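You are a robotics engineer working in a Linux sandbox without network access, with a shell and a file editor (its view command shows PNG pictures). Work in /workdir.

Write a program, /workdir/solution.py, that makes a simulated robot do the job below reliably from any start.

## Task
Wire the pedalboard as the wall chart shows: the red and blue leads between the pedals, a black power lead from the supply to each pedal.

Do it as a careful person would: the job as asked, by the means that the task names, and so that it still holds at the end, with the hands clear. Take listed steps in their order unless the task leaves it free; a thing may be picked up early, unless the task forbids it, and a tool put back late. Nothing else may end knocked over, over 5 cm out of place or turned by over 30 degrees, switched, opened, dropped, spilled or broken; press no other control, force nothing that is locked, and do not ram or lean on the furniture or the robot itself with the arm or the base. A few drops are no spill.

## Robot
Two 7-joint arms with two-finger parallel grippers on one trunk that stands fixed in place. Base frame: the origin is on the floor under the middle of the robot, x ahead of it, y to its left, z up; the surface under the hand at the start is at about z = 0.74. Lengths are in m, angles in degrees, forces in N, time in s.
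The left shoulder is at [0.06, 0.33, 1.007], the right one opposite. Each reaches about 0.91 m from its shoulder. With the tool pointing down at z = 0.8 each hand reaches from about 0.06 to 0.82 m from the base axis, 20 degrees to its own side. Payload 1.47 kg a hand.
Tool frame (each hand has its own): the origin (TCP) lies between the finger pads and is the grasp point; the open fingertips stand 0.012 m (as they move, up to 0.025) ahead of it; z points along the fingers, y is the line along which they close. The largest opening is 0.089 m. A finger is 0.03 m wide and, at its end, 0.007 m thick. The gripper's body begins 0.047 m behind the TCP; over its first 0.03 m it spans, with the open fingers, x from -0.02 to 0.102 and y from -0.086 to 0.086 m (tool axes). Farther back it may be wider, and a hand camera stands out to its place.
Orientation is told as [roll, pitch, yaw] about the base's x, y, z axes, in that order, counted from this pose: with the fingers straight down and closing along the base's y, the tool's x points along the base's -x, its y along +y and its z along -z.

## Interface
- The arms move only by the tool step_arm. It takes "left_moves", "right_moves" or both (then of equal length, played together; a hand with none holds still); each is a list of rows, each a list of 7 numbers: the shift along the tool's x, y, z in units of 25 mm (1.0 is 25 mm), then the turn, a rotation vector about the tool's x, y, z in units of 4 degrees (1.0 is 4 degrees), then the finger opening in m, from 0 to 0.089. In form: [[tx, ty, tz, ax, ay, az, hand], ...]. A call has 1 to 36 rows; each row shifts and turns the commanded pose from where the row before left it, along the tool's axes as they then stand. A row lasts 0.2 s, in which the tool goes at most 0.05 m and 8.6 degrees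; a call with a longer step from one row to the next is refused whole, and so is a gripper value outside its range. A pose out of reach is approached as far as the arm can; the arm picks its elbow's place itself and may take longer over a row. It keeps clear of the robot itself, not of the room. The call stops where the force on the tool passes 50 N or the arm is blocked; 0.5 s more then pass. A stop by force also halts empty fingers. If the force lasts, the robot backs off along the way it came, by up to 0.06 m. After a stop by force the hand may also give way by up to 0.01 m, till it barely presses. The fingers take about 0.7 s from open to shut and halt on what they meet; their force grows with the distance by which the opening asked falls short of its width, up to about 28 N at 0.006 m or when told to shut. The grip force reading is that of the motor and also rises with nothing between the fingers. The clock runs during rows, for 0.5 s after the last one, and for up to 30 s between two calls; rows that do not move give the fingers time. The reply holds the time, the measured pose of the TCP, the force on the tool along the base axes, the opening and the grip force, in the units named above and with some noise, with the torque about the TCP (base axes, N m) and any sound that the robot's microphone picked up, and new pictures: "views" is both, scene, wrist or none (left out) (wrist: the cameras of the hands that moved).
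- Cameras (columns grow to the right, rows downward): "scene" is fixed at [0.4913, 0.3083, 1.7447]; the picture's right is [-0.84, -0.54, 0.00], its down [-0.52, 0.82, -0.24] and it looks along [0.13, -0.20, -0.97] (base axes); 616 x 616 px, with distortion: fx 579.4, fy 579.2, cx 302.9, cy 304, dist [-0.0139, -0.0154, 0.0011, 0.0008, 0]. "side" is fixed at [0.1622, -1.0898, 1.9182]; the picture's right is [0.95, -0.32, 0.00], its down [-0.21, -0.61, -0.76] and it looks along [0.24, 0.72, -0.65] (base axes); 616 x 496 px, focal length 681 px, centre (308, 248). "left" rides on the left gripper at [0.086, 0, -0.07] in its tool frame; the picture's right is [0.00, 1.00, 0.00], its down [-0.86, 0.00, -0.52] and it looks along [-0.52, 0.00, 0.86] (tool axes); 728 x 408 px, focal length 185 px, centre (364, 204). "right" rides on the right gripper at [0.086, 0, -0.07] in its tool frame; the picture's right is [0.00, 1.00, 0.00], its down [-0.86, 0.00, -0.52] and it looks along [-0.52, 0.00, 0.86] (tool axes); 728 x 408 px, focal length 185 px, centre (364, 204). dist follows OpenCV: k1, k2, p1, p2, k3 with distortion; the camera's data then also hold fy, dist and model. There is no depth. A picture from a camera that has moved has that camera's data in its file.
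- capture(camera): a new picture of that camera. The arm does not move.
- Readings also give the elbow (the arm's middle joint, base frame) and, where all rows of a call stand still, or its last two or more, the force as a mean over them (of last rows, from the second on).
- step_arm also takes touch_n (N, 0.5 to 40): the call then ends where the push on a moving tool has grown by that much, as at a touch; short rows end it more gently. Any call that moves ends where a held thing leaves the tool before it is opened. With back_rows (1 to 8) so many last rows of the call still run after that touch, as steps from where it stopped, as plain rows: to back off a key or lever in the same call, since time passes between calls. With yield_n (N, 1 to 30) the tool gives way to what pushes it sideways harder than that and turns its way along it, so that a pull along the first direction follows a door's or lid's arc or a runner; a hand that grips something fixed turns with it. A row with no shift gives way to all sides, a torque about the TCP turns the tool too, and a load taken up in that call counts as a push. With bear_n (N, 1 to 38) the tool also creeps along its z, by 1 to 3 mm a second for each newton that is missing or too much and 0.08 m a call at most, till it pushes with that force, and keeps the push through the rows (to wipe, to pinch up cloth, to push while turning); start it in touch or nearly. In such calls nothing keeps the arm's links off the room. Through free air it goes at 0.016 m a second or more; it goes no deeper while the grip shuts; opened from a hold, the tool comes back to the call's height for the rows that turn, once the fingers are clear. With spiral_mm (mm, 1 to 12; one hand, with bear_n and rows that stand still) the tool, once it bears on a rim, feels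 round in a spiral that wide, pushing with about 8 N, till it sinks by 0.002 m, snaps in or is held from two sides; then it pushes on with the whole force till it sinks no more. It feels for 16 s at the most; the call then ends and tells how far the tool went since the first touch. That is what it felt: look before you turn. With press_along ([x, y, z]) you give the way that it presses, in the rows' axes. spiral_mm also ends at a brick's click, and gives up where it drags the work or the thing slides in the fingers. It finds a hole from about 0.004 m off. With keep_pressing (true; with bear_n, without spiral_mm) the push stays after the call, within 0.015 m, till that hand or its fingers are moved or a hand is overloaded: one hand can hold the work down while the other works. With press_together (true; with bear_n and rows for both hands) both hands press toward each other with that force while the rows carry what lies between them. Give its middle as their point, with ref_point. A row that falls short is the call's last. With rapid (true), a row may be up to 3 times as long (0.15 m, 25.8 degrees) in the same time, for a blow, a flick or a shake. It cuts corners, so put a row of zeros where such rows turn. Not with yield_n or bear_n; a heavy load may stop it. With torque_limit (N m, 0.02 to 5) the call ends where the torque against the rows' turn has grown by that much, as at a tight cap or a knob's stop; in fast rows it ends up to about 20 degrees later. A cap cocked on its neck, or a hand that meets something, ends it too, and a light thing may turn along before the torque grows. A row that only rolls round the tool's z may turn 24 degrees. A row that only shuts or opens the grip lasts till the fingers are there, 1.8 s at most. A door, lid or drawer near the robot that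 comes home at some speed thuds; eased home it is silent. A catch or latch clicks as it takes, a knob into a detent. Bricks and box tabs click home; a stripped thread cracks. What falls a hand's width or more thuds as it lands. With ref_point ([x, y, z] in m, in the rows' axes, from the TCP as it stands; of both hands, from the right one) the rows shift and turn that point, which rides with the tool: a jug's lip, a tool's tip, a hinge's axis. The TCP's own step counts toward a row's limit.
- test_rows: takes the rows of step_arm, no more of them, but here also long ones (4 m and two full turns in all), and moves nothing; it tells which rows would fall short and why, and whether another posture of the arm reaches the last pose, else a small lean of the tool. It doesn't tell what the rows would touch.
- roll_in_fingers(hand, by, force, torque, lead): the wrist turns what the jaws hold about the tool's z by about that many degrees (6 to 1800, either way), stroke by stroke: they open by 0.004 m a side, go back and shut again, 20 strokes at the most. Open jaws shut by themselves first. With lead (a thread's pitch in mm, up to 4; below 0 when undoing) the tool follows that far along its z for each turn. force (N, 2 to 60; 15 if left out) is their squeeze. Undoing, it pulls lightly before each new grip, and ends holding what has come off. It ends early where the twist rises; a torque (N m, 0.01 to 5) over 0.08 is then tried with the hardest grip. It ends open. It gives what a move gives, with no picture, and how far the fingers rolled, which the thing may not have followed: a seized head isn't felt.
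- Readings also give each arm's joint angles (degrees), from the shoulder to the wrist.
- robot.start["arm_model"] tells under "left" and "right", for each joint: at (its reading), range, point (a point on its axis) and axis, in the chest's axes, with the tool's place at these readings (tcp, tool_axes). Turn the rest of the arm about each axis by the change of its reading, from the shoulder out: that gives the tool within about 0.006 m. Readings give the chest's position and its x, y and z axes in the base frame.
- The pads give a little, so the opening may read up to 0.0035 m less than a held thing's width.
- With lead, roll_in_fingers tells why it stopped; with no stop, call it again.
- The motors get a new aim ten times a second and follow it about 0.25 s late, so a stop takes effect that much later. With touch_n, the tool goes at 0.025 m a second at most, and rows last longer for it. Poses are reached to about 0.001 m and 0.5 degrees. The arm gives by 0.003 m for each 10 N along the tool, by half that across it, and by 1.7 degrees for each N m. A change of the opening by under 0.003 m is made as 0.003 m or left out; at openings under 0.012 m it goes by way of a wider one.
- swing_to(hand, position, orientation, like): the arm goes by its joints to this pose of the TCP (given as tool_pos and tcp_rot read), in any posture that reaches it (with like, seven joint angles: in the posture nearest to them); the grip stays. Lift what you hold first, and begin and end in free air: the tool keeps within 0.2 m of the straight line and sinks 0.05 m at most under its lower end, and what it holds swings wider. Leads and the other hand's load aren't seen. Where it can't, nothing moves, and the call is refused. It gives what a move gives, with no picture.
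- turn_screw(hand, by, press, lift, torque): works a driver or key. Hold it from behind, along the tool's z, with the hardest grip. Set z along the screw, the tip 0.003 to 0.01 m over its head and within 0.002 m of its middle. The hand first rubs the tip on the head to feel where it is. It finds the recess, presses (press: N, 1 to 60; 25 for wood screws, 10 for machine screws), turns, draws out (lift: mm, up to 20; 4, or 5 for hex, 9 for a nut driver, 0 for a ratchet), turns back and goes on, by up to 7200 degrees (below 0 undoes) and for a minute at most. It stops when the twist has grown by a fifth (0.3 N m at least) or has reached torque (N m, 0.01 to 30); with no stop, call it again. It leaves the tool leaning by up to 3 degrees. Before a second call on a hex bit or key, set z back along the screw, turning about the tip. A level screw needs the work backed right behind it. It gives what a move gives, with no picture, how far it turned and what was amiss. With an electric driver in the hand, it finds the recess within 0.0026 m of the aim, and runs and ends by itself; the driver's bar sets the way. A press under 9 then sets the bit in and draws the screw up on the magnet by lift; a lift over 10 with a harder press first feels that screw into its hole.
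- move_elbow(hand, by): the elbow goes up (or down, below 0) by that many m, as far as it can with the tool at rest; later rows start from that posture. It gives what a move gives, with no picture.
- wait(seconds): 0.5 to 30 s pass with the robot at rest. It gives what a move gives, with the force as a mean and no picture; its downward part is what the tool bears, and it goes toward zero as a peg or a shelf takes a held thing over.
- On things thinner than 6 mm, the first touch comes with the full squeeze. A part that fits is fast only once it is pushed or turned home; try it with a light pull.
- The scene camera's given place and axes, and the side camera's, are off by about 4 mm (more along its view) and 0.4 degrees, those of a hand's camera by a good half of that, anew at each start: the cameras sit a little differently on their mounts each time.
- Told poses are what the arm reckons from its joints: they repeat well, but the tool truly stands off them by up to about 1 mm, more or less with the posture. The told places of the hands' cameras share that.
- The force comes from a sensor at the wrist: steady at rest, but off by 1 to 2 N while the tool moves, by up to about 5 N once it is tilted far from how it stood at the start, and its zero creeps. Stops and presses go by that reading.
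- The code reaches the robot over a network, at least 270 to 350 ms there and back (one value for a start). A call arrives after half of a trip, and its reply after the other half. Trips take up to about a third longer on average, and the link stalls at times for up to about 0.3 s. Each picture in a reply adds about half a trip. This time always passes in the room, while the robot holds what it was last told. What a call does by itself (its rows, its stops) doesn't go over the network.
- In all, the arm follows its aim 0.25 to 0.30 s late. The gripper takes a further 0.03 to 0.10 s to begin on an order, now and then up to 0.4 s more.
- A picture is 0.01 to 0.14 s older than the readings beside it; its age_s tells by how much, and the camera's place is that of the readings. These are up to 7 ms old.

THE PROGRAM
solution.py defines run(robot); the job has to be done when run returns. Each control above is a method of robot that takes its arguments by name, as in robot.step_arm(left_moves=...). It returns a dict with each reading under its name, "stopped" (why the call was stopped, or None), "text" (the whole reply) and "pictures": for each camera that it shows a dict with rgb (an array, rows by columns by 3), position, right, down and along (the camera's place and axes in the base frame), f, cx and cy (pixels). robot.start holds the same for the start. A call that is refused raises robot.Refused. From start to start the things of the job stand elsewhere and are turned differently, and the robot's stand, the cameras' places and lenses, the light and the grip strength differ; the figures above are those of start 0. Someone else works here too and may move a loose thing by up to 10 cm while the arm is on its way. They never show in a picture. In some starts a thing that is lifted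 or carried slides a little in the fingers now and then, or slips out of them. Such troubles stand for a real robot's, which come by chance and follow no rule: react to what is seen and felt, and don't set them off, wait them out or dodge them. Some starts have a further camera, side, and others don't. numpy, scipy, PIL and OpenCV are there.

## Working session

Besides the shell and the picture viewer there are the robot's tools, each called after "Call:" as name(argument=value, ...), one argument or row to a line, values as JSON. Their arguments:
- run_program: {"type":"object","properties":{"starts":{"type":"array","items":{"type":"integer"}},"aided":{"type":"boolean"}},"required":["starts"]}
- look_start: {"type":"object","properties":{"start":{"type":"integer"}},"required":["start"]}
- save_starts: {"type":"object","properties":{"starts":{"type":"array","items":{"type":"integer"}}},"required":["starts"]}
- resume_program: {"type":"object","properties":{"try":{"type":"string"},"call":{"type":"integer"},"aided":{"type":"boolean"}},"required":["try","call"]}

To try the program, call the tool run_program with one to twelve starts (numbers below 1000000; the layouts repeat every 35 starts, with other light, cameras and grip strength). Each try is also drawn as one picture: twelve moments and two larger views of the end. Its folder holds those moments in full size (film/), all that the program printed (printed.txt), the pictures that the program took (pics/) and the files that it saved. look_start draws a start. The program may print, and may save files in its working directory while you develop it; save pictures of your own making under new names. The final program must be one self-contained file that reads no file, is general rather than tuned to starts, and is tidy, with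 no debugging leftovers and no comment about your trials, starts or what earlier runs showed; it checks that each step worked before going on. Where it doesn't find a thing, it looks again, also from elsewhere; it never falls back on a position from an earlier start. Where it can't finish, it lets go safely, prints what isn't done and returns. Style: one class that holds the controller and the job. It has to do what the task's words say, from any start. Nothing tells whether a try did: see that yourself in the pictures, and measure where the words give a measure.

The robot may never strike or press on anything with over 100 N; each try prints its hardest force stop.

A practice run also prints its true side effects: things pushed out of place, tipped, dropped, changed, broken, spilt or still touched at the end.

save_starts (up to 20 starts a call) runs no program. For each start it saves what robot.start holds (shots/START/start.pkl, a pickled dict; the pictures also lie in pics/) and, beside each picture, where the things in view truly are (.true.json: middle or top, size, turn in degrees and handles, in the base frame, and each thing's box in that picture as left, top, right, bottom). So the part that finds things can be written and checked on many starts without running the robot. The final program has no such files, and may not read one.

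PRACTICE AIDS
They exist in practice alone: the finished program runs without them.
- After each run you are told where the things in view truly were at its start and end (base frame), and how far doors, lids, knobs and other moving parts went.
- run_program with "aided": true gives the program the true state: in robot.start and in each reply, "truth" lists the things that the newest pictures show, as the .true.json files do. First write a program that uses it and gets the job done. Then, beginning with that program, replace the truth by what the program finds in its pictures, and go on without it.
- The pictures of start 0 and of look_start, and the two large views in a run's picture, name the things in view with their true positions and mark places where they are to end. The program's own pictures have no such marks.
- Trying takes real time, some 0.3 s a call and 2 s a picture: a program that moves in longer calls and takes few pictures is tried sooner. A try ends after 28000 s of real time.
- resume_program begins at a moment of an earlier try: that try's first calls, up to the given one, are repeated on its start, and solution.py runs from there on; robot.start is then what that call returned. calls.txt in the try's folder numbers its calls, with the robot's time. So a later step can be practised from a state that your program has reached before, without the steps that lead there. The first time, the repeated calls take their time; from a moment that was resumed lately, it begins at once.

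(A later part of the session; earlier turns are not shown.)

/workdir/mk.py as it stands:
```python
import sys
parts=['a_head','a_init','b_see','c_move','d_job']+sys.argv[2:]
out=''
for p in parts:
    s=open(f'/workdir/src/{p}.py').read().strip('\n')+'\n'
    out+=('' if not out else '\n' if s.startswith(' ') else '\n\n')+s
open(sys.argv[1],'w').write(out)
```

Call:
run_program(
  starts=[700,703,706,709,712,715,718,721,724,727,730,733],
)

```text
start 700: the program ran to its end; ended at 716 s after 290 calls; force stops 0; side effects: none; picture: runs/044_start700/film.png
truly, at the start (base frame, m): red patch lead middle [0.576, 0.281, 0.744]; red patch plug middle [0.593, 0.388, 0.747], turned -11.0 degrees; red patch plug middle [0.559, 0.174, 0.747], turned -14.0 degrees; blue patch lead middle [0.627, -0.051, 0.744]; blue patch plug middle [0.627, 0.057, 0.747], turned -2.0 degrees; blue patch plug middle [0.626, -0.159, 0.747], turned -6.0 degrees; power lead middle [0.536, 0.075, 0.742]; power plug middle [0.524, 0.331, 0.746], turned 3.0 degrees; power plug middle [0.546, -0.18, 0.746], turned -178.0 degrees; power lead middle [0.448, 0.054, 0.742]; power plug middle [0.46, 0.309, 0.746], turned -3.0 degrees; power plug middle [0.434, -0.202, 0.746], turned 177.0 degrees; power lead middle [0.397, 0.132, 0.742]; power plug middle [0.392, 0.387, 0.746], turned 1.0 degrees; power plug middle [0.399, -0.124, 0.746], turned -179.0 degrees; polishing cloth middle [0.598, -0.315, 0.752], its own corners [[0.548, -0.215, 0.742], [0.492, -0.389, 0.741], [0.696, -0.408, 0.741], [0.689, -0.222, 0.741]], 44% lying open
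truly, at the end (base frame, m): red patch lead middle [0.59, 0.197, 0.777]; red patch plug middle [0.657, 0.18, 0.782], turned 93.0 degrees; red patch plug middle [0.655, 0.232, 0.782], turned 96.0 degrees; blue patch lead middle [0.596, 0.08, 0.777]; blue patch plug middle [0.661, 0.114, 0.782], turned 91.0 degrees; blue patch plug middle [0.663, 0.062, 0.782], turned 95.0 degrees; power lead middle [0.575, 0.062, 0.757]; power plug middle [0.645, 0.264, 0.782], turned -85.0 degrees; power plug middle [0.665, -0.129, 0.782], turned -89.0 degrees; power lead middle [0.536, 0.013, 0.757]; power plug middle [0.651, 0.147, 0.782], turned -78.0 degrees; power plug middle [0.663, -0.095, 0.782], turned 104.0 degrees; power lead middle [0.528, -0.026, 0.758]; power plug middle [0.657, 0.029, 0.782], turned -83.0 degrees; power plug middle [0.661, -0.061, 0.782], turned -92.0 degrees; polishing cloth middle [0.598, -0.315, 0.752], its own corners [[0.548, -0.215, 0.742], [0.492, -0.389, 0.741], [0.696, -0.408, 0.741], [0.689, -0.222, 0.741]], 44% lying open
All ten plugs are home.

start 703: the program ran to its end; ended at 767 s after 326 calls; force stops 0; side effects: none; picture: runs/044_start703/film.png
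truly, at the start (base frame, m): red patch lead middle [0.637, 0.273, 0.744]; red patch plug middle [0.637, 0.381, 0.747], turned -2.0 degrees; red patch plug middle [0.637, 0.165, 0.747], turned -5.0 degrees; blue patch lead middle [0.637, -0.07, 0.744]; blue patch plug middle [0.648, 0.037, 0.747], turned -8.0 degrees; blue patch plug middle [0.626, -0.178, 0.747], turned -11.0 degrees; power lead middle [0.559, 0.058, 0.742]; power plug middle [0.584, 0.312, 0.746], turned -6.0 degrees; power plug middle [0.532, -0.197, 0.746], turned 174.0 degrees; power lead middle [0.536, 0.124, 0.742]; power plug middle [0.548, 0.38, 0.746], turned -3.0 degrees; power plug middle [0.522, -0.131, 0.746], turned 177.0 degrees; power lead middle [0.453, 0.163, 0.742]; power plug middle [0.454, 0.418, 0.746], turned -1.0 degrees; power plug middle [0.449, -0.093, 0.746], turned 179.0 degrees
truly, at the end (base frame, m): red patch lead middle [0.639, 0.203, 0.778]; red patch plug middle [0.707, 0.189, 0.782], turned 95.0 degrees; red patch plug middle [0.703, 0.241, 0.782], turned -108.0 degrees; blue patch lead middle [0.65, 0.086, 0.777]; blue patch plug middle [0.714, 0.123, 0.782], turned -82.0 degrees; blue patch plug middle [0.718, 0.071, 0.782], turned -88.0 degrees; power lead middle [0.629, 0.068, 0.757]; power plug middle [0.691, 0.273, 0.782], turned -83.0 degrees; power plug middle [0.728, -0.119, 0.782], turned -88.0 degrees; power lead middle [0.592, 0.02, 0.757]; power plug middle [0.702, 0.155, 0.782], turned -83.0 degrees; power plug middle [0.724, -0.085, 0.781], turned -91.0 degrees; power lead middle [0.586, -0.022, 0.759]; power plug middle [0.713, 0.038, 0.782], turned -84.0 degrees; power plug middle [0.721, -0.052, 0.781], turned -87.0 degrees; polishing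 cloth middle [0.648, -0.315, 0.752], its own corners [[0.598, -0.215, 0.742], [0.542, -0.389, 0.741], [0.746, -0.408, 0.741], [0.739, -0.222, 0.741]], 44% lying open
Setback: the plug did not snap into compressor IN
All ten plugs are home.

start 706: the program ran to its end; ended at 847 s after 332 calls; force stops 0; side effects: none; picture: runs/044_start706/film.png
truly, at the start (base frame, m): red patch lead middle [0.615, 0.268, 0.744]; red patch plug middle [0.624, 0.376, 0.747], turned -7.0 degrees; red patch plug middle [0.607, 0.16, 0.747], turned -10.0 degrees; blue patch lead middle [0.624, -0.054, 0.744]; blue patch plug middle [0.623, 0.054, 0.747], turned -1.0 degrees; blue patch plug middle [0.626, -0.162, 0.747], turned -4.0 degrees; power lead middle [0.572, 0.057, 0.742]; power plug middle [0.589, 0.312, 0.746], turned -4.0 degrees; power plug middle [0.552, -0.198, 0.746], turned 176.0 degrees; power lead middle [0.532, 0.157, 0.742]; power plug middle [0.537, 0.413, 0.746], turned -1.0 degrees; power plug middle [0.524, -0.098, 0.746], turned 178.0 degrees; power lead middle [0.479, 0.024, 0.742]; power plug middle [0.477, 0.279, 0.746], turned 0.0 degrees; power plug middle [0.478, -0.232, 0.746], turned 180.0 degrees; polishing cloth middle [0.648, -0.315, 0.752], its own corners [[0.598, -0.215, 0.742], [0.542, -0.389, 0.741], [0.746, -0.408, 0.741], [0.739, -0.222, 0.741]], 44% lying open
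truly, at the end (base frame, m): red patch lead middle [0.624, 0.265, 0.781]; red patch plug middle [0.685, 0.243, 0.782], turned 87.0 degrees; red patch plug middle [0.688, 0.295, 0.782], turned 89.0 degrees; blue patch lead middle [0.613, 0.15, 0.777]; blue patch plug middle [0.681, 0.177, 0.782], turned -86.0 degrees; blue patch plug middle [0.678, 0.125, 0.782], turned -93.0 degrees; power lead middle [0.592, 0.134, 0.757]; power plug middle [0.682, 0.328, 0.782], turned -87.0 degrees; power plug middle [0.66, -0.065, 0.782], turned 109.0 degrees; power lead middle [0.547, 0.09, 0.757]; power plug middle [0.675, 0.211, 0.782], turned -89.0 degrees; power plug middle [0.661, -0.031, 0.782], turned -96.0 degrees; power lead middle [0.535, 0.042, 0.758]; power plug middle [0.668, 0.093, 0.782], turned -87.0 degrees; power plug middle [0.662, 0.003, 0.782], turned -107.0 degrees; polishing cloth middle [0.648, -0.315, 0.752], its own corners [[0.598, -0.215, 0.742], [0.542, -0.389, 0.741], [0.746, -0.408, 0.741], [0.739, -0.222, 0.741]], 44% lying open
Setback: the fingers landed on something beside the red plug
All ten plugs are home.

start 709: the program ran to its end; ended at 769 s after 328 calls; force stops 1, the hardest at 50 N; side effects: none; picture: runs/044_start709/film.png
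truly, at the start (base frame, m): red patch lead middle [0.608, 0.29, 0.744]; red patch plug middle [0.608, 0.397, 0.747], turned -2.0 degrees; red patch plug middle [0.608, 0.182, 0.747], turned -5.0 degrees; blue patch lead middle [0.589, 0.032, 0.744]; blue patch plug middle [0.572, 0.139, 0.747], turned 6.0 degrees; blue patch plug middle [0.605, -0.075, 0.747], turned 3.0 degrees; power lead middle [0.53, 0.137, 0.742]; power plug middle [0.524, 0.393, 0.746], turned 1.0 degrees; power plug middle [0.533, -0.119, 0.746], turned -179.0 degrees; power lead middle [0.482, 0.125, 0.742]; power plug middle [0.475, 0.381, 0.746], turned 1.0 degrees; power plug middle [0.487, -0.13, 0.746], turned -179.0 degrees; power lead middle [0.442, 0.044, 0.742]; power plug middle [0.414, 0.298, 0.746], turned 6.0 degrees; power plug middle [0.467, -0.211, 0.746], turned -174.0 degrees; polishing cloth middle [0.597, -0.315, 0.752], its own corners [[0.548, -0.215, 0.742], [0.492, -0.39, 0.741], [0.696, -0.408, 0.741], [0.689, -0.222, 0.741]], 44% lying open
truly, at the end (base frame, m): red patch lead middle [0.598, 0.22, 0.777]; red patch plug middle [0.665, 0.201, 0.782], turned 92.0 degrees; red patch plug middle [0.663, 0.254, 0.782], turned 102.0 degrees; blue patch lead middle [0.603, 0.101, 0.777]; blue patch plug middle [0.668, 0.136, 0.782], turned -87.0 degrees; blue patch plug middle [0.67, 0.083, 0.782], turned -87.0 degrees; power lead middle [0.582, 0.085, 0.757]; power plug middle [0.653, 0.286, 0.782], turned -84.0 degrees; power plug middle [0.67, -0.107, 0.782], turned -145.0 degrees; power lead middle [0.542, 0.036, 0.757]; power plug middle [0.658, 0.168, 0.782], turned -84.0 degrees; power plug middle [0.668, -0.073, 0.782], turned -89.0 degrees; power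 lead middle [0.535, -0.011, 0.758]; power plug middle [0.663, 0.05, 0.782], turned -84.0 degrees; power plug middle [0.667, -0.04, 0.782], turned 151.0 degrees; polishing cloth middle [0.597, -0.315, 0.752], its own corners [[0.548, -0.215, 0.742], [0.492, -0.39, 0.741], [0.696, -0.408, 0.741], [0.689, -0.222, 0.741]], 44% lying open
Setback: the plug did not snap into compressor OUT
All ten plugs are home.

start 712: the program ran to its end; ended at 838 s after 332 calls; force stops 0; side effects: none; picture: runs/044_start712/film.png
truly, at the start (base frame, m): red patch lead middle [0.57, 0.276, 0.744]; red patch plug middle [0.57, 0.384, 0.747], turned -2.0 degrees; red patch plug middle [0.57, 0.168, 0.747], turned -5.0 degrees; blue patch lead middle [0.616, -0.076, 0.744]; blue patch plug middle [0.593, 0.03, 0.747], turned 17.0 degrees; blue patch plug middle [0.64, -0.181, 0.747], turned 10.0 degrees; power lead middle [0.524, 0.185, 0.742]; power plug middle [0.524, 0.441, 0.746], turned 0.0 degrees; power plug middle [0.521, -0.071, 0.746], turned 180.0 degrees; power lead middle [0.593, 0.072, 0.742]; power plug middle [0.624, 0.325, 0.746], turned -7.0 degrees; power plug middle [0.56, -0.181, 0.746], turned 173.0 degrees; power lead middle [0.464, 0.103, 0.742]; power plug middle [0.418, 0.354, 0.746], turned 10.0 degrees; power plug middle [0.508, -0.15, 0.746], turned -170.0 degrees; polishing cloth middle [0.598, -0.315, 0.752], its own corners [[0.548, -0.215, 0.742], [0.492, -0.389, 0.741], [0.696, -0.408, 0.741], [0.689, -0.222, 0.741]], 44% lying open
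truly, at the end (base frame, m): red patch lead middle [0.599, 0.242, 0.777]; red patch plug middle [0.667, 0.227, 0.782], turned 95.0 degrees; red patch plug middle [0.663, 0.279, 0.782], turned 96.0 degrees; blue patch lead middle [0.61, 0.124, 0.777]; blue patch plug middle [0.673, 0.161, 0.782], turned -82.0 degrees; blue patch plug middle [0.677, 0.109, 0.782], turned -85.0 degrees; power lead middle [0.588, 0.107, 0.759]; power plug middle [0.652, 0.311, 0.782], turned -82.0 degrees; power plug middle [0.685, -0.081, 0.782], turned 105.0 degrees; power lead middle [0.569, 0.03, 0.756]; power plug middle [0.662, 0.193, 0.782], turned -82.0 degrees; power plug middle [0.683, -0.048, 0.782], turned 103.0 degrees; power lead middle [0.546, 0.014, 0.758]; power plug middle [0.672, 0.076, 0.782], turned -83.0 degrees; power plug middle [0.68, -0.014, 0.782], turned -91.0 degrees; polishing cloth middle [0.598, -0.315, 0.752], its own corners [[0.548, -0.215, 0.742], [0.492, -0.389, 0.741], [0.696, -0.408, 0.741], [0.689, -0.222, 0.741]], 44% lying open
All ten plugs are home.

start 715: the program ran to its end; ended at 821 s after 343 calls; force stops 0; side effects: none; picture: runs/044_start715/film.png
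truly, at the start (base frame, m): red patch lead middle [0.577, 0.278, 0.744]; red patch plug middle [0.585, 0.386, 0.747], turned -6.0 degrees; red patch plug middle [0.569, 0.17, 0.747], turned -10.0 degrees; blue patch lead middle [0.561, -0.057, 0.744]; blue patch plug middle [0.559, 0.051, 0.747], turned -1.0 degrees; blue patch plug middle [0.564, -0.165, 0.747], turned -4.0 degrees; power lead middle [0.505, 0.068, 0.742]; power plug middle [0.503, 0.323, 0.746], turned 2.0 degrees; power plug middle [0.513, -0.188, 0.746], turned -179.0 degrees; power lead middle [0.528, 0.146, 0.743]; power plug middle [0.548, 0.401, 0.746], turned -5.0 degrees; power plug middle [0.505, -0.108, 0.746], turned 178.0 degrees; power lead middle [0.461, 0.146, 0.742]; power plug middle [0.478, 0.401, 0.746], turned -4.0 degrees; power plug middle [0.442, -0.109, 0.746], turned 176.0 degrees; polishing cloth middle [0.598, -0.315, 0.752], its own corners [[0.548, -0.215, 0.742], [0.492, -0.389, 0.741], [0.696, -0.408, 0.741], [0.689, -0.222, 0.741]], 44% lying open
truly, at the end (base frame, m): red patch lead middle [0.587, 0.268, 0.777]; red patch plug middle [0.654, 0.25, 0.782], turned 93.0 degrees; red patch plug middle [0.652, 0.303, 0.782], turned 94.0 degrees; blue patch lead middle [0.592, 0.15, 0.777]; blue patch plug middle [0.657, 0.185, 0.782], turned -76.0 degrees; blue patch plug middle [0.66, 0.132, 0.782], turned -87.0 degrees; power lead middle [0.533, 0.083, 0.757]; power plug middle [0.647, 0.217, 0.782], turned -44.0 degrees; power plug middle [0.659, -0.025, 0.782], turned 94.0 degrees; power lead middle [0.571, 0.134, 0.757]; power plug middle [0.642, 0.335, 0.782], turned -85.0 degrees; power plug middle [0.661, -0.058, 0.782], turned -92.0 degrees; power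 lead middle [0.525, 0.043, 0.759]; power plug middle [0.653, 0.099, 0.782], turned -84.0 degrees; power plug middle [0.658, 0.009, 0.782], turned 101.0 degrees; polishing cloth middle [0.598, -0.315, 0.752], its own corners [[0.548, -0.215, 0.742], [0.492, -0.389, 0.741], [0.696, -0.408, 0.741], [0.689, -0.222, 0.741]], 44% lying open
Setback: the plug did not snap into compressor IN
All ten plugs are home.

start 718: the program ran to its end; ended at 789 s after 309 calls; force stops 0; side effects: none; picture: runs/044_start718/film.png
truly, at the start (base frame, m): red patch lead middle [0.638, 0.269, 0.744]; red patch plug middle [0.636, 0.377, 0.747], turned -1.0 degrees; red patch plug middle [0.639, 0.161, 0.747], turned -5.0 degrees; blue patch lead middle [0.6, 0.066, 0.749]; blue patch plug middle [0.541, 0.156, 0.747], turned 32.0 degrees; blue patch plug middle [0.653, -0.028, 0.747], turned -149.0 degrees; power lead middle [0.579, 0.135, 0.742]; power plug middle [0.547, 0.389, 0.746], turned 6.0 degrees; power plug middle [0.607, -0.12, 0.746], turned -169.0 degrees; power lead middle [0.44, 0.231, 0.743]; power plug middle [0.416, 0.486, 0.746], turned 6.0 degrees; power plug middle [0.465, -0.023, 0.746], turned -172.0 degrees; power lead middle [0.48, 0.205, 0.742]; power plug middle [0.529, 0.456, 0.746], turned -11.0 degrees; power plug middle [0.428, -0.045, 0.746], turned 169.0 degrees; polishing cloth middle [0.598, -0.265, 0.752], its own corners [[0.548, -0.165, 0.742], [0.492, -0.339, 0.741], [0.696, -0.358, 0.741], [0.689, -0.172, 0.741]], 44% lying open
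truly, at the end (base frame, m): red patch lead middle [0.607, 0.277, 0.777]; red patch plug middle [0.674, 0.256, 0.782], turned 90.0 degrees; red patch plug middle [0.674, 0.308, 0.782], turned 91.0 degrees; blue patch lead middle [0.605, 0.165, 0.782]; blue patch plug middle [0.673, 0.19, 0.782], turned -91.0 degrees; blue patch plug middle [0.673, 0.138, 0.782], turned -90.0 degrees; power lead middle [0.585, 0.144, 0.756]; power plug middle [0.666, 0.341, 0.782], turned -84.0 degrees; power plug middle [0.663, -0.052, 0.782], turned 100.0 degrees; power lead middle [0.545, 0.094, 0.76]; power plug middle [0.665, 0.105, 0.782], turned 90.0 degrees; power plug middle [0.664, 0.015, 0.782], turned 88.0 degrees; power lead middle [0.543, 0.103, 0.757]; power plug middle [0.665, 0.223, 0.782], turned -87.0 degrees; power plug middle [0.664, -0.019, 0.782], turned -107.0 degrees; polishing cloth middle [0.598, -0.265, 0.752], its own corners [[0.548, -0.165, 0.742], [0.492, -0.339, 0.741], [0.696, -0.358, 0.741], [0.689, -0.172, 0.741]], 44% lying open
All ten plugs are home.

start 721: the program ran to its end; ended at 922 s after 369 calls; force stops 0; side effects: none; picture: runs/044_start721/film.png
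truly, at the start (base frame, m): red patch lead middle [0.613, 0.319, 0.744]; red patch plug middle [0.602, 0.426, 0.747], turned 4.0 degrees; red patch plug middle [0.623, 0.211, 0.747], turned -173.0 degrees; blue patch lead middle [0.585, -0.008, 0.744]; blue patch plug middle [0.6, 0.099, 0.747], turned -10.0 degrees; blue patch plug middle [0.57, -0.115, 0.747], turned -14.0 degrees; power lead middle [0.608, 0.076, 0.742]; power plug middle [0.605, 0.332, 0.746], turned -1.0 degrees; power plug middle [0.609, -0.18, 0.746], turned -180.0 degrees; power lead middle [0.542, 0.077, 0.742]; power plug middle [0.556, 0.332, 0.746], turned -3.0 degrees; power plug middle [0.525, -0.179, 0.746], turned 177.0 degrees; power lead middle [0.472, 0.157, 0.742]; power plug middle [0.488, 0.412, 0.746], turned -4.0 degrees; power plug middle [0.454, -0.098, 0.746], turned 176.0 degrees; pedalboard middle [0.728, 0.124, 0.778], turned -87.0 degrees
truly, at the end (base frame, m): red patch lead middle [0.586, 0.229, 0.775]; red patch plug middle [0.653, 0.213, 0.782], turned 94.0 degrees; red patch plug middle [0.649, 0.265, 0.782], turned 95.0 degrees; blue patch lead middle [0.595, 0.111, 0.777]; blue patch plug middle [0.658, 0.147, 0.782], turned -60.0 degrees; blue patch plug middle [0.662, 0.095, 0.782], turned -86.0 degrees; power lead middle [0.548, 0.045, 0.758]; power plug middle [0.648, 0.179, 0.782], turned 95.0 degrees; power plug middle [0.669, -0.096, 0.782], turned 139.0 degrees; power lead middle [0.568, 0.097, 0.762]; power plug middle [0.638, 0.297, 0.782], turned 87.0 degrees; power plug middle [0.666, -0.062, 0.782], turned -92.0 degrees; power lead middle [0.53, 0.004, 0.758]; power plug middle [0.657, 0.062, 0.782], turned -84.0 degrees; power plug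 middle [0.664, -0.028, 0.782], turned 116.0 degrees; polishing cloth middle [0.598, -0.315, 0.752], its own corners [[0.548, -0.215, 0.742], [0.492, -0.389, 0.741], [0.696, -0.408, 0.741], [0.689, -0.222, 0.741]], 44% lying open
Setback: the black plug is held back
Setback: the fingers landed on something beside the black plug
Setback: the fingers missed the black cable
Setback: the fingers landed on something beside the black plug
Setback: the black plug is no longer there
All ten plugs are home.

start 724: the program ran to its end; ended at 764 s after 299 calls; force stops 0; side effects: none; picture: runs/044_start724/film.png
truly, at the start (base frame, m): red patch lead middle [0.616, 0.314, 0.744]; red patch plug middle [0.622, 0.421, 0.747], turned -6.0 degrees; red patch plug middle [0.609, 0.206, 0.747], turned -9.0 degrees; blue patch lead middle [0.634, -0.013, 0.744]; blue patch plug middle [0.63, 0.095, 0.747], turned 0.0 degrees; blue patch plug middle [0.637, -0.121, 0.747], turned -3.0 degrees; power lead middle [0.577, 0.097, 0.742]; power plug middle [0.575, 0.353, 0.746], turned 0.0 degrees; power plug middle [0.577, -0.159, 0.746], turned -180.0 degrees; power lead middle [0.534, 0.113, 0.742]; power plug middle [0.535, 0.368, 0.746], turned -1.0 degrees; power plug middle [0.53, -0.143, 0.746], turned 179.0 degrees; power lead middle [0.486, 0.036, 0.742]; power plug middle [0.514, 0.29, 0.746], turned -7.0 degrees; power plug middle [0.455, -0.218, 0.746], turned 173.0 degrees; pedalboard middle [0.761, 0.175, 0.778], turned -85.0 degrees
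truly, at the end (base frame, m): red patch lead middle [0.623, 0.276, 0.778]; red patch plug middle [0.692, 0.262, 0.782], turned 96.0 degrees; red patch plug middle [0.686, 0.315, 0.782], turned -171.0 degrees; blue patch lead middle [0.636, 0.159, 0.777]; blue patch plug middle [0.699, 0.197, 0.782], turned 82.0 degrees; blue patch plug middle [0.704, 0.145, 0.782], turned -84.0 degrees; power lead middle [0.615, 0.142, 0.757]; power plug middle [0.675, 0.346, 0.782], turned -82.0 degrees; power plug middle [0.716, -0.045, 0.782], turned -87.0 degrees; power lead middle [0.579, 0.09, 0.758]; power plug middle [0.687, 0.229, 0.782], turned -83.0 degrees; power plug middle [0.712, -0.012, 0.782], turned -84.0 degrees; power lead middle [0.575, 0.043, 0.758]; power plug middle [0.699, 0.112, 0.782], turned -76.0 degrees; power plug middle [0.709, 0.022, 0.782], turned -80.0 degrees; polishing cloth middle [0.647, -0.315, 0.752], its own corners [[0.598, -0.215, 0.742], [0.542, -0.39, 0.741], [0.746, -0.408, 0.741], [0.739, -0.222, 0.741]], 44% lying open
All ten plugs are home.

start 727: the program ran to its end; ended at 706 s after 290 calls; force stops 0; side effects: none; picture: runs/044_start727/film.png
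truly, at the start (base frame, m): red patch lead middle [0.617, 0.229, 0.744]; red patch plug middle [0.613, 0.337, 0.747], turned 0.0 degrees; red patch plug middle [0.621, 0.121, 0.747], turned -3.0 degrees; blue patch lead middle [0.569, 0.012, 0.744]; blue patch plug middle [0.554, 0.119, 0.747], turned -168.0 degrees; blue patch plug middle [0.584, -0.095, 0.747], turned 7.0 degrees; power lead middle [0.51, 0.036, 0.743]; power plug middle [0.526, 0.285, 0.746], turned 9.0 degrees; power plug middle [0.483, -0.216, 0.746], turned 176.0 degrees; power lead middle [0.538, 0.131, 0.743]; power plug middle [0.55, 0.379, 0.746], turned 13.0 degrees; power plug middle [0.506, -0.12, 0.746], turned 176.0 degrees; power lead middle [0.457, 0.134, 0.742]; power plug middle [0.466, 0.39, 0.746], turned -2.0 degrees; power plug middle [0.445, -0.121, 0.746], turned 178.0 degrees; polishing cloth middle [0.598, -0.315, 0.752], its own corners [[0.548, -0.215, 0.742], [0.492, -0.389, 0.741], [0.696, -0.408, 0.741], [0.689, -0.222, 0.741]], 44% lying open
truly, at the end (base frame, m): red patch lead middle [0.589, 0.292, 0.777]; red patch plug middle [0.654, 0.325, 0.782], turned 91.0 degrees; red patch plug middle [0.656, 0.273, 0.782], turned -129.0 degrees; blue patch lead middle [0.594, 0.173, 0.777]; blue patch plug middle [0.659, 0.207, 0.782], turned -85.0 degrees; blue patch plug middle [0.661, 0.155, 0.782], turned -88.0 degrees; power lead middle [0.57, 0.156, 0.763]; power plug middle [0.645, 0.357, 0.782], turned -84.0 degrees; power plug middle [0.66, -0.036, 0.782], turned -91.0 degrees; power lead middle [0.539, 0.092, 0.757]; power plug middle [0.649, 0.24, 0.782], turned -87.0 degrees; power plug middle [0.659, -0.002, 0.782], turned 93.0 degrees; power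 lead middle [0.525, 0.065, 0.758]; power plug middle [0.654, 0.122, 0.782], turned -86.0 degrees; power plug middle [0.658, 0.032, 0.782], turned -94.0 degrees; polishing cloth middle [0.598, -0.315, 0.752], its own corners [[0.548, -0.215, 0.742], [0.492, -0.389, 0.741], [0.696, -0.408, 0.741], [0.689, -0.222, 0.741]], 44% lying open
All ten plugs are home.

start 730: the program ran to its end; ended at 780 s after 309 calls; force stops 0; side effects: none; picture: runs/044_start730/film.png
truly, at the start (base frame, m): red patch lead middle [0.573, 0.338, 0.744]; red patch plug middle [0.573, 0.446, 0.747], turned -2.0 degrees; red patch plug middle [0.573, 0.23, 0.747], turned -5.0 degrees; blue patch lead middle [0.585, 0.025, 0.744]; blue patch plug middle [0.587, 0.133, 0.747], turned -4.0 degrees; blue patch plug middle [0.582, -0.083, 0.747], turned -7.0 degrees; power lead middle [0.523, 0.101, 0.742]; power plug middle [0.54, 0.355, 0.746], turned -4.0 degrees; power plug middle [0.5, -0.154, 0.746], turned 176.0 degrees; power lead middle [0.5, 0.224, 0.743]; power plug middle [0.484, 0.479, 0.746], turned 3.0 degrees; power plug middle [0.517, -0.031, 0.746], turned -169.0 degrees; power lead middle [0.435, 0.098, 0.742]; power plug middle [0.411, 0.352, 0.746], turned 5.0 degrees; power plug middle [0.457, -0.157, 0.746], turned -175.0 degrees; polishing cloth middle [0.598, -0.265, 0.752], its own corners [[0.548, -0.165, 0.742], [0.492, -0.339, 0.741], [0.696, -0.358, 0.741], [0.689, -0.172, 0.741]], 44% lying open
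truly, at the end (base frame, m): red patch lead middle [0.561, 0.266, 0.777]; red patch plug middle [0.628, 0.248, 0.782], turned 93.0 degrees; red patch plug middle [0.626, 0.3, 0.782], turned -98.0 degrees; blue patch lead middle [0.566, 0.148, 0.777]; blue patch plug middle [0.631, 0.182, 0.782], turned -18.0 degrees; blue patch plug middle [0.634, 0.13, 0.782], turned -87.0 degrees; power lead middle [0.507, 0.08, 0.757]; power plug middle [0.622, 0.215, 0.782], turned -82.0 degrees; power plug middle [0.633, -0.027, 0.782], turned -176.0 degrees; power lead middle [0.547, 0.131, 0.755]; power plug middle [0.616, 0.332, 0.782], turned -82.0 degrees; power plug middle [0.634, -0.061, 0.782], turned 97.0 degrees; power lead middle [0.499, 0.037, 0.758]; power plug middle [0.627, 0.097, 0.782], turned 40.0 degrees; power plug middle [0.631, 0.007, 0.782], turned 102.0 degrees; polishing cloth middle [0.598, -0.265, 0.752], its own corners [[0.548, -0.165, 0.742], [0.492, -0.339, 0.741], [0.696, -0.358, 0.741], [0.689, -0.172, 0.741]], 44% lying open
All ten plugs are home.

start 733: the program ran to its end; ended at 844 s after 335 calls; force stops 0; side effects: none; picture: runs/044_start733/film.png
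truly, at the start (base frame, m): red patch lead middle [0.567, 0.263, 0.744]; red patch plug middle [0.57, 0.37, 0.747], turned -4.0 degrees; red patch plug middle [0.563, 0.155, 0.747], turned -7.0 degrees; blue patch lead middle [0.591, -0.07, 0.744]; blue patch plug middle [0.57, 0.036, 0.747], turned 9.0 degrees; blue patch plug middle [0.612, -0.176, 0.747], turned 6.0 degrees; power lead middle [0.516, 0.036, 0.742]; power plug middle [0.535, 0.29, 0.746], turned -4.0 degrees; power plug middle [0.492, -0.218, 0.746], turned 176.0 degrees; power lead middle [0.504, 0.18, 0.743]; power plug middle [0.5, 0.434, 0.746], turned 1.0 degrees; power plug middle [0.521, -0.073, 0.746], turned -165.0 degrees; power lead middle [0.398, 0.098, 0.742]; power plug middle [0.392, 0.354, 0.746], turned 1.0 degrees; power plug middle [0.402, -0.158, 0.746], turned -179.0 degrees; pedalboard middle [0.708, 0.136, 0.778], turned -83.0 degrees
truly, at the end (base frame, m): red patch lead middle [0.564, 0.235, 0.777]; red patch plug middle [0.633, 0.222, 0.782], turned 97.0 degrees; red patch plug middle [0.626, 0.274, 0.782], turned 98.0 degrees; blue patch lead middle [0.579, 0.118, 0.777]; blue patch plug middle [0.641, 0.157, 0.782], turned 88.0 degrees; blue patch plug middle [0.647, 0.105, 0.782], turned -87.0 degrees; power lead middle [0.524, 0.046, 0.757]; power plug middle [0.629, 0.188, 0.782], turned -79.0 degrees; power plug middle [0.659, -0.052, 0.782], turned -91.0 degrees; power lead middle [0.561, 0.098, 0.756]; power plug middle [0.614, 0.305, 0.782], turned -75.0 degrees; power plug middle [0.663, -0.085, 0.782], turned -89.0 degrees; power lead middle [0.519, 0.007, 0.758]; power plug middle [0.643, 0.071, 0.782], turned -81.0 degrees; power plug middle [0.654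, -0.018, 0.781], turned -101.0 degrees; polishing cloth middle [0.598, -0.315, 0.752], its own corners [[0.548, -0.215, 0.742], [0.492, -0.389, 0.741], [0.696, -0.408, 0.741], [0.689, -0.222, 0.741]], 44% lying open
Setback: the fingers landed on something beside the black plug
Setback: the fingers landed on something beside the black plug
All ten plugs are home.
```

View /workdir/runs/044_start721/film.png

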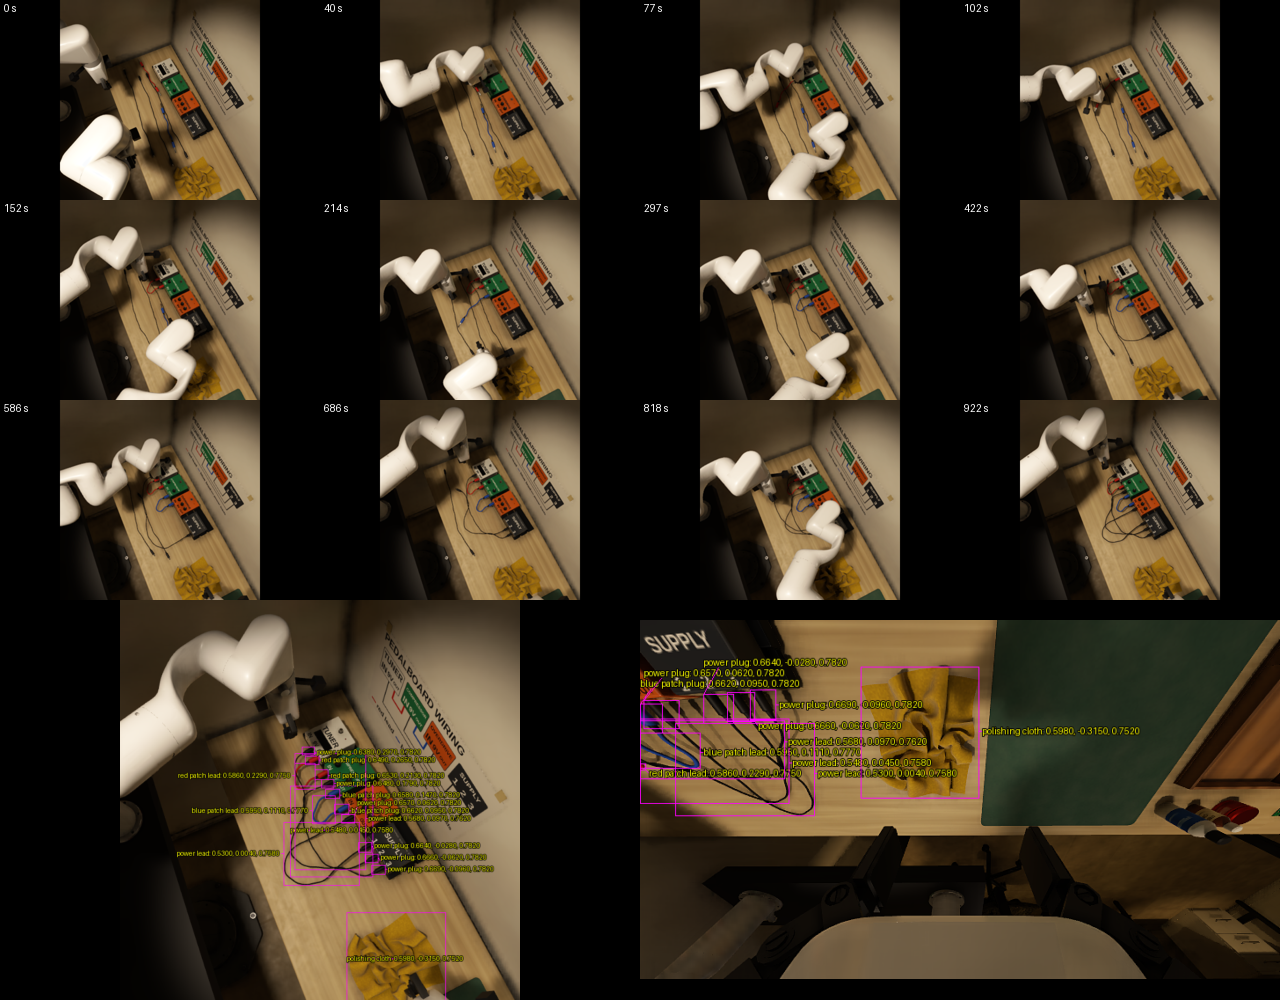

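```bash
cd /workdir && cp solution.py final_044.py && python mk.py job.py && python mk.py solution.py dev1 && ls runs | grep -E 'start(21|56|91|126|161|196|231|266|301|336|371|406|441|476|511|546)$'
```

```text
021_start126
030_start196
041_start476
```

Call:
run_program(
  starts=[721],
)

```text
start 721: the program ran to its end; ended at 969 s after 391 calls; force stops 0; side effects: none; picture: runs/045_start721/film.png
truly, at the start (base frame, m): red patch lead middle [0.613, 0.319, 0.744]; red patch plug middle [0.602, 0.426, 0.747], turned 4.0 degrees; red patch plug middle [0.623, 0.211, 0.747], turned -173.0 degrees; blue patch lead middle [0.585, -0.008, 0.744]; blue patch plug middle [0.6, 0.099, 0.747], turned -10.0 degrees; blue patch plug middle [0.57, -0.115, 0.747], turned -14.0 degrees; power lead middle [0.608, 0.076, 0.742]; power plug middle [0.605, 0.332, 0.746], turned -1.0 degrees; power plug middle [0.609, -0.18, 0.746], turned -180.0 degrees; power lead middle [0.542, 0.077, 0.742]; power plug middle [0.556, 0.332, 0.746], turned -3.0 degrees; power plug middle [0.525, -0.179, 0.746], turned 177.0 degrees; power lead middle [0.472, 0.157, 0.742]; power plug middle [0.488, 0.412, 0.746], turned -4.0 degrees; power plug middle [0.454, -0.098, 0.746], turned 176.0 degrees; pedalboard middle [0.728, 0.124, 0.778], turned -87.0 degrees
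truly, at the end (base frame, m): red patch lead middle [0.59, 0.231, 0.777]; red patch plug middle [0.657, 0.215, 0.782], turned 94.0 degrees; red patch plug middle [0.65, 0.267, 0.782], turned -90.0 degrees; blue patch lead middle [0.598, 0.114, 0.777]; blue patch plug middle [0.662, 0.149, 0.782], turned 88.0 degrees; blue patch plug middle [0.666, 0.097, 0.782], turned -86.0 degrees; power lead middle [0.581, 0.1, 0.755]; power plug middle [0.643, 0.299, 0.782], turned 91.0 degrees; power plug middle [0.67, -0.093, 0.782], turned 97.0 degrees; power lead middle [0.539, 0.045, 0.758]; power plug middle [0.652, 0.182, 0.782], turned -85.0 degrees; power plug middle [0.668, -0.06, 0.782], turned -92.0 degrees; power lead middle [0.532, 0.008, 0.758]; power plug middle [0.66, 0.064, 0.782], turned -85.0 degrees; power plug middle [0.666, -0.026, 0.782], turned -124.0 degrees; polishing cloth middle [0.598, -0.315, 0.752], its own corners [[0.548, -0.215, 0.742], [0.492, -0.389, 0.741], [0.696, -0.408, 0.741], [0.689, -0.222, 0.741]], 44% lying open
Setback: the black plug is held back
Setback: the black plug is no longer there
Setback: the black plug is held back
Setback: the plug did not snap into tuner 9V
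All ten plugs are home.
time 968.5
```

```bash
cd /workdir && grep -vE ' (fit|at|holding|refit|landed|watch) ' runs/045_start721/notes.txt | cut -c1-250 | head -120
```

```text
6 t=18 calibrated [724.9 125.5 740.0 0.0 0.0 3.4] [1.6 1.6 -1.6 0.0 -0.0 0.0] [-0.4 1.1 -5.2 0.0 0.0 0.0]
10 t=31 sockets [729.3 125.7 740.0 0.0 0.0 3.2]
10 t=31 socket tuner OUT
10 t=31 plan [621.8 221.5 747.0 0.0 0.0 276.0] left [  0.   0. 180.] True
13 t=40 fits [621.8 221.5 747.0 0.0 0.0 276.0] [620.3 223.0 747.0 0.0 0.0 276.0] 0.87114435
16 t=47 grasp [620.3 223.0 747.0 8.0 0.0 276.0] 0.0139
37 t=93 sockets [728.3 125.9 740.0 0.0 0.0 3.1] 5/0.85
37 t=93 socket compressor IN
37 t=93 plan [476.8 179.5 747.0 0.0 0.0 222.0] left [  0.   0. 180.] True
40 t=101 fits [476.8 179.5 747.0 0.0 0.0 222.0] [478.3 181.0 748.8 0.0 7.5 228.0] 0.9097676
43 t=109 grasp [478.3 181.0 748.8 0.0 7.5 228.0] 0.0136
64 t=154 sockets [728.1 126.1 740.0 0.0 0.0 3.5] 4/0.71 3/0.67
64 t=154 socket compressor OUT
64 t=154 plan [598.1 92.5 747.0 0.0 0.0 84.0] left [  0.   0. 180.] True
67 t=164 fits [598.1 92.5 747.0 0.0 0.0 84.0] [598.1 89.5 747.0 0.0 0.0 78.0] 0.9479044
70 t=170 grasp [598.1 89.5 747.0 0.0 0.0 78.0] 0.0139
91 t=214 sockets [729.2 125.7 740.0 0.0 0.0 3.2] 4/0.62 5/0.63 4/0.80
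91 t=214 socket overdrive IN
91 t=214 plan [467.2 82.0 747.0 0.0 0.0 210.0] left [  0.   0. 180.] True
94 t=223 fits [467.2 82.0 747.0 0.0 0.0 210.0] [470.2 85.0 748.8 0.0 7.5 216.0] 0.8187677
97 t=232 grasp [470.2 85.0 748.8 0.0 7.5 216.0] 0.0136
118 t=278 sockets [728.4 126.1 740.0 0.0 0.0 3.4] 3/0.88 4/0.69 5/0.83 4/0.76
118 t=278 socket supply 3
118 t=278 merits (610 -179) 4.68 (526 -180) 4.52 (454 -97) 4.17 (419 -435) 3.15 (604 332) 2.67 (529 -151) 2.63 (359 -197) 2.53 (554 332) 2.45 (488 410) 2.17 (446 -69) 1.95 (629 215) 1.76 (400 481) 1.61 (485 382) 1.28 (451 -431) 0.54 (479 -429) 0.44
118 t=278 plan [610.4 -179.0 746.0 0.0 0.0 270.0] right [  0.   0. 180.] True
121 t=289 fits [610.4 -179.0 746.0 0.0 0.0 270.0] [610.6 -178.5 746.0 0.0 0.0 264.0] 0.72649455
124 t=296 grasp [610.6 -178.5 746.0 0.0 0.0 264.0] 0.0121
128 t=305 eased [ 0.2  0.2 -0.4] 
129 t=305 follower [602.9 292.0 746.0 0.0 0.0 90.0] -0.0640
148 t=362 sockets [731.6 126.9 740.0 0.0 0.0 3.8] 4/0.69 5/0.65 5/0.82 5/0.77 2/0.58
148 t=362 socket tuner 9V
148 t=362 merits (606 293) 5.71 (615 148) 1.26 (361 169) 0.44 (541 -48) -0.28 (414 -440) -0.31 (555 332) -0.60 (489 410) -1.49 (525 -180) -1.68 (454 -96) -2.07 (447 -68) -3.36 (525 -150) -3.42
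148 t=362 plan [606.1 293.5 746.0 0.0 0.0 90.0] left [0. 0. 0.] False
151 t=372 fits [606.1 293.5 746.0 0.0 0.0 90.0] [607.6 294.0 746.0 0.0 0.0 90.0] 0.71384054
154 t=379 grasp [607.6 294.0 746.0 -12.0 0.0 90.0] 0.0112
155 t=384 eased [-2.   0.7 -1.6] ): the force on the tool changed
159 t=392 SETBACK the black plug is held back
163 t=402 sockets [729.9 126.1 740.0 0.0 0.0 4.3] 4/0.55 4/0.55 4/0.75 4/0.80 4/0.77 -1/0.13
163 t=402 socket tuner 9V
163 t=402 merits (602 284) 4.85 (554 219) 1.71 (541 178) 1.44 (545 152) 1.21 (541 128) 0.96 (529 89) 0.80 (392 481) 0.27 (523 -11) 0.10 (526 5) 0.07 (556 332) -0.69 (487 410) -0.81 (524 -179) -1.75 (454 -97) -1.97 (359 185) -2.37 (529 -151) -3.34 (44
163 t=402 pull [602.9 284.5 746.0 0.0 0.0 48.0] [576.9 254.1 746.0 0.0 0.0 54.0] left 27
166 t=413 pulling [1.3 -0.1 2.1 -0.2 0.0 0.0]
167 t=415 pulling 0.0036
169 t=417 pulled [107.9 53.3 11.3 -0.2 -0.1 -0.2] 0.0036
176 t=434 sockets [723.5 125.8 740.0 0.0 0.0 5.7] 6/0.56 3/0.21 2/0.86 3/0.75 3/0.71 -1/-0.26
176 t=434 socket tuner 9V
176 t=434 merits (602 308) 2.47 (732 482) 0.70 (528 41) 0.50 (525 2) 0.25 (413 -441) -0.19 (486 -431) -0.40 (443 -432) -0.41 (458 -432) -0.43 (752 -128) -0.48 (488 410) -0.84 (555 332) -0.86 (453 -97) -1.97 (525 -182) -2.03
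176 t=434 plan [592.5 276.8 746.0 0.0 0.0 36.8] left [0. 0. 0.] False
180 t=447 SETBACK the black plug is no longer there
184 t=458 sockets [724.4 125.7 740.0 0.0 0.0 5.5] 6/0.80 3/0.67 3/0.85 4/0.79 2/0.69 3/-0.19
184 t=458 socket tuner 9V
184 t=458 merits (601 308) 2.22 (361 166) 0.40 (526 5) 0.25 (414 -440) -0.41 (555 332) -0.80 (489 410) -0.85 (526 -179) -1.83 (454 -97) -2.03
184 t=458 plan [601.9 308.5 746.0 0.0 0.0 90.0] left [0. 0. 0.] False
187 t=466 fits [601.9 308.5 746.0 0.0 0.0 90.0] [602.6 300.0 746.0 0.0 0.0 84.0] 0.7340826
190 t=474 grasp [602.6 300.0 746.0 -4.0 0.0 84.0] 0.0116
191 t=478 eased [-0.5 -0.2 -2.3] ): the force on the tool changed
195 t=486 SETBACK the black plug is held back
199 t=495 sockets [725.1 126.5 740.0 0.0 0.0 5.3] 8/0.60 3/0.63 4/0.85 4/0.84 3/0.70 3/-0.11
199 t=495 socket tuner 9V
199 t=495 merits (601 302) 4.48 (554 331) 0.31 (488 412) -0.72 (526 -179) -1.88 (454 -97) -2.03 (359 187) -2.56
199 t=495 pull [601.1 302.5 746.0 0.0 0.0 78.0] [584.0 255.9 746.0 0.0 0.0 60.0] left 21
202 t=505 pulling [-0.1 -1.0 -0.9 0.0 -0.1 0.0]
203 t=507 pulling 0.0036
205 t=509 pulled [116.7 59.3 9.2 0.1 0.1 -0.1] 0.0036
212 t=526 sockets [727.6 127.5 740.0 0.0 0.0 4.6] 4/0.85 2/0.60 4/0.84 3/0.85 4/0.66 -0/-0.13
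212 t=526 socket tuner 9V
212 t=526 merits (600 313) 4.41 (530 84) 0.61 (419 -435) 0.41 (749 -126) -0.03 (468 -431) -0.42 (483 -431) -0.45 (450 -432) -0.46 (555 333) -0.76 (488 409) -0.76 (527 -183) -2.03 (453 -96) -2.04
212 t=526 plan [600.6 313.0 746.0 0.0 0.0 90.0] left [  0.   0. 180.] True
215 t=536 fits [600.6 313.0 746.0 0.0 0.0 90.0] [603.7 318.5 746.0 0.0 0.0 84.0] 0.7128101
218 t=544 grasp [603.7 318.5 746.0 0.0 0.0 84.0] 0.0121
238 t=576 drawn [-0.01028758 -0.00030009 -0.00123958]
243 t=590 SETBACK the plug did not snap into tuner 9V
247 t=602 sockets [730.2 126.3 740.0 0.0 0.0 4.3] 7/0.79 3/0.69 4/0.82 5/0.74 3/0.62 3/-0.06
247 t=602 socket tuner 9V
247 t=602 merits (603 317) 4.34 (531 84) 0.45 (420 -434) 0.21 (361 158) 0.04 (555 332) -0.66 (489 410) -0.89 (526 -179) -1.85 (454 -97) -2.31 (529 -150) -3.40 (447 -69) -3.44
247 t=602 plan [603.2 317.5 746.0 0.0 0.0 84.0] left [  0.   0. 180.] True
250 t=610 fits [603.2 317.5 746.0 0.0 0.0 84.0] [601.9 309.6 746.0 0.0 0.0 78.0] 0.6301095
253 t=617 grasp [601.9 309.6 746.0 0.0 0.0 78.0] 0.0121
274 t=671 sockets [730.0 127.2 740.0 0.0 0.0 4.4] 5/0.48 4/0.57 4/0.77 4/0.80 4/0.70 6/0.48
274 t=671 socket supply 2
274 t=671 merits (524 -179) 4.50 (454 -97) 4.17 (554 331) 2.50 (488 412) 2.17 (446 -69) 2.00 (389 481) 1.50 (359 185) 0.39
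274 t=671 plan [525.0 -179.0 746.0 0.0 0.0 264.0] right [  0.   0. 180.] True
277 t=679 fits [525.0 -179.0 746.0 0.0 0.0 264.0] [526.5 -177.5 746.0 0.0 0.0 270.0] 0.7149039
280 t=686 grasp [526.5 -177.5 746.0 0.0 0.0 270.0] 0.0121
284 t=694 eased [ 0.2 -0.5 -0.1] 
285 t=694 follower [552.0 293.5 746.0 0.0 0.0 84.0] -0.0665
304 t=740 sockets [730.4 127.5 740.0 0.0 0.0 4.1] 6/0.75 4/0.58 4/0.87 4/0.85 3/0.66 5/0.62 4/0.72
304 t=740 socket compressor 9V
304 t=740 merits (552 295) 5.78 (631 213) 0.48 (420 -435) 0.47 (456 -431) -0.50 (489 410) -0.69 (453 -94) -2.00
304 t=740 plan [552.4 295.0 746.0 0.0 0.0 90.0] left [  0.   0. 180.] True
307 t=750 fits [552.4 295.0 746.0 0.0 0.0 90.0] [552.2 294.5 746.0 0.0 0.0 84.0] 0.8320882
310 t=757 grasp [552.2 294.5 746.0 0.0 0.0 84.0] 0.0116
330 t=815 sockets [731.2 126.8 740.0 0.0 0.0 4.0] 7/0.71 4/0.70 4/0.86 4/0.83 2/0.62 4/0.55 4/0.62 4/0.51
330 t=815 socket supply 1
330 t=815 merits (454 -94) 4.05 (596 -57) 3.41 (421 -434) 2.96 (566 152) 2.51 (488 410) 2.05 (560 179) 1.74 (410 482) 1.67 (388 478) 1.49 (361 136) 1.34 (487 383) 1.11 (361 169) 0.73
330 t=815 plan [454.2 -95.0 746.0 0.0 0.0 282.0] right [  0.   0. 180.] True
333 t=825 fits [454.2 -95.0 746.0 0.0 0.0 282.0] [452.7 -95.2 746.0 0.0 0.0 282.0] 0.68220556
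336 t=832 grasp [452.7 -95.2 746.0 0.0 0.0 282.0] 0.0121
340 t=841 eased [ 0.1 -0.8 -0.2] 
341 t=841 follower [481.2 370.0 746.0 0.0 0.0 78.0] 0.0100
342 t=844 eased [ 0.1 -0.6 -0.2] 
343 t=844 follower [478.2 349.0 746.0 0.0 0.0 84.0] -0.0110
362 t=899 sockets [731.6 127.2 740.0 0.0 0.0 4.1] 7/0.45 4/0.66 4/0.73 5/0.45 2/0.51 4/0.49 7/0.53 7/0.62 6/0.67
362 t=899 socket overdrive 9V
362 t=899 merits (475 349) 5.79 (483 78) 0.43 (360 188) -1.96 (393 482) -2.25 (556 152) -2.33 (573 -8) -3.33
362 t=899 plan [475.6 349.0 746.0 0.0 0.0 84.0] left [  0.   0. 180.] True
365 t=908 fits [475.6 349.0 746.0 0.0 0.0 84.0] [478.2 349.0 746.0 0.0 0.0 78.0] 0.7669459
368 t=914 grasp [478.2 349.0 746.0 0.0 0.0 78.0] 0.0116
389 t=963 sockets [730.6 128.1 740.0 0.0 0.0 4.3] 7/0.77 4/0.60 3/0.88 4/0.81 4/0.65 2/0.55 5/0.73 3/0.47 4/0.77 4/0.86
```

```bash
cd /workdir && cat lay.py | head -40; cat sv.py; ls shots | head -50 | tr '\n' ' '; ls shots/21
```

```text
import pickle,sys,numpy as np,cv2,json,glob
from job import *
class R: pass
def load(s):
    r=R(); r.start=pickle.load(open(f'shots/{s}/start.pkl','rb')); r.Refused=Exception
    return PedalboardJob(r)
out={}
for s in range(35):
    j=load(s); V={v['name']:v for v in j.views_of(j.now)}
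    j.fit_board([V['left'],V['right']])
    T={}
    for f in glob.glob(f'shots/{s}/pics/*.true.json'):
        d=json.load(open(f)); d=d if isinstance(d,list) else d.get('things',d)
        for t in d:
            if 'plug' in t['name']: T[(t['name'],tuple(t['centre']))]=t
    P=[(n,np.array(c)) for n,c in T]
    def bd(c): x,y,_=local(j.board,c); return (FACE-x,y)
    bl=sorted([bd(c) for n,c in P if n=='power plug'])
    f=lambda L:' '.join('(%3.0f,%4.0f)'%(1e3*a,1e3*b) for a,b in L)
    print('%2d'%s,'L',f([b for b in bl if b[1]>0]),' R',f([b for b in bl if b[1]<=0]),' patch d',*['%3.0f'%(1e3*bd(c)[0]) for n,c in sorted(P,key=lambda p:(p[0],p[1][1])) if 'patch' in n])
from ov import *
import sys
def state(run,s,upto):
    j=J(); P=picsof(run,s); ks=list(P)
    j.board=j.search_board(views(j,run,s,P,0)); j.fit_board(views(j,run,s,P,ks[1])+views(j,run,s,P,ks[2]),True)
    names=[]
    for l in open(f'runs/{run:03d}_start{s}/notes.txt'):
        w=l.split()
        if w[2]=='socket' and int(w[0])<upto: names.append(' '.join(w[3:]))
    S={x.name:x for p in WIRING for x in p}
    j.seated={S[n] for n in names if n!=names[-1]}
    return j,P
def show(j,maps,plugs=()):
    im=(np.dstack([maps['red']+maps['black'],maps['black'],maps['blue']+maps['black']]).clip(0,1)*255).astype('u1')
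    im=np.ascontiguousarray(im)
    for p,sc in plugs:
        a=((p[:2]-maps['corner'])/CELL)[::-1]; b=((place(p,[0.035,0,0])[:2]-maps['corner'])/CELL)[::-1]
        cv2.line(im,tuple(a.astype(int)),tuple(b.astype(int)),(0,255,0))
    return np.ascontiguousarray(im[::-1,::-1])
if __name__=='__main__':
    run,s=int(sys.argv[1]),int(sys.argv[2]); ims=[]
    for a in sys.argv[3:]:
        n,col=a.split(':'); n=int(n)
        j,P=state(run,s,n); V=views(j,run,s,P,n-1)+views(j,run,s,P,n); j.fit_board(V)
        maps=j.colour_maps(V,(j.board[0]-0.45,-0.5),(j.board[0]+0.05,0.56)); F=j.find_plugs(maps,col)
        print(n,[(np.round(p[[0,1,5]]*[1e3,1e3,1]).tolist(),round(float(sc),2)) for p,sc in F])
        ims+=[show(j,maps,F),gam(V[2 if V[2]['name']=='left' else 3]['rgb'].astype('u1'))[:333]]
    save('a',montage(ims,2))
0 1 10 11 12 13 14 15 16 17 18 19 2 20 21 22 23 24 25 26 27 28 29 3 30 31 32 33 34 4 5 6 7 8 9 pics
start.pkl
```

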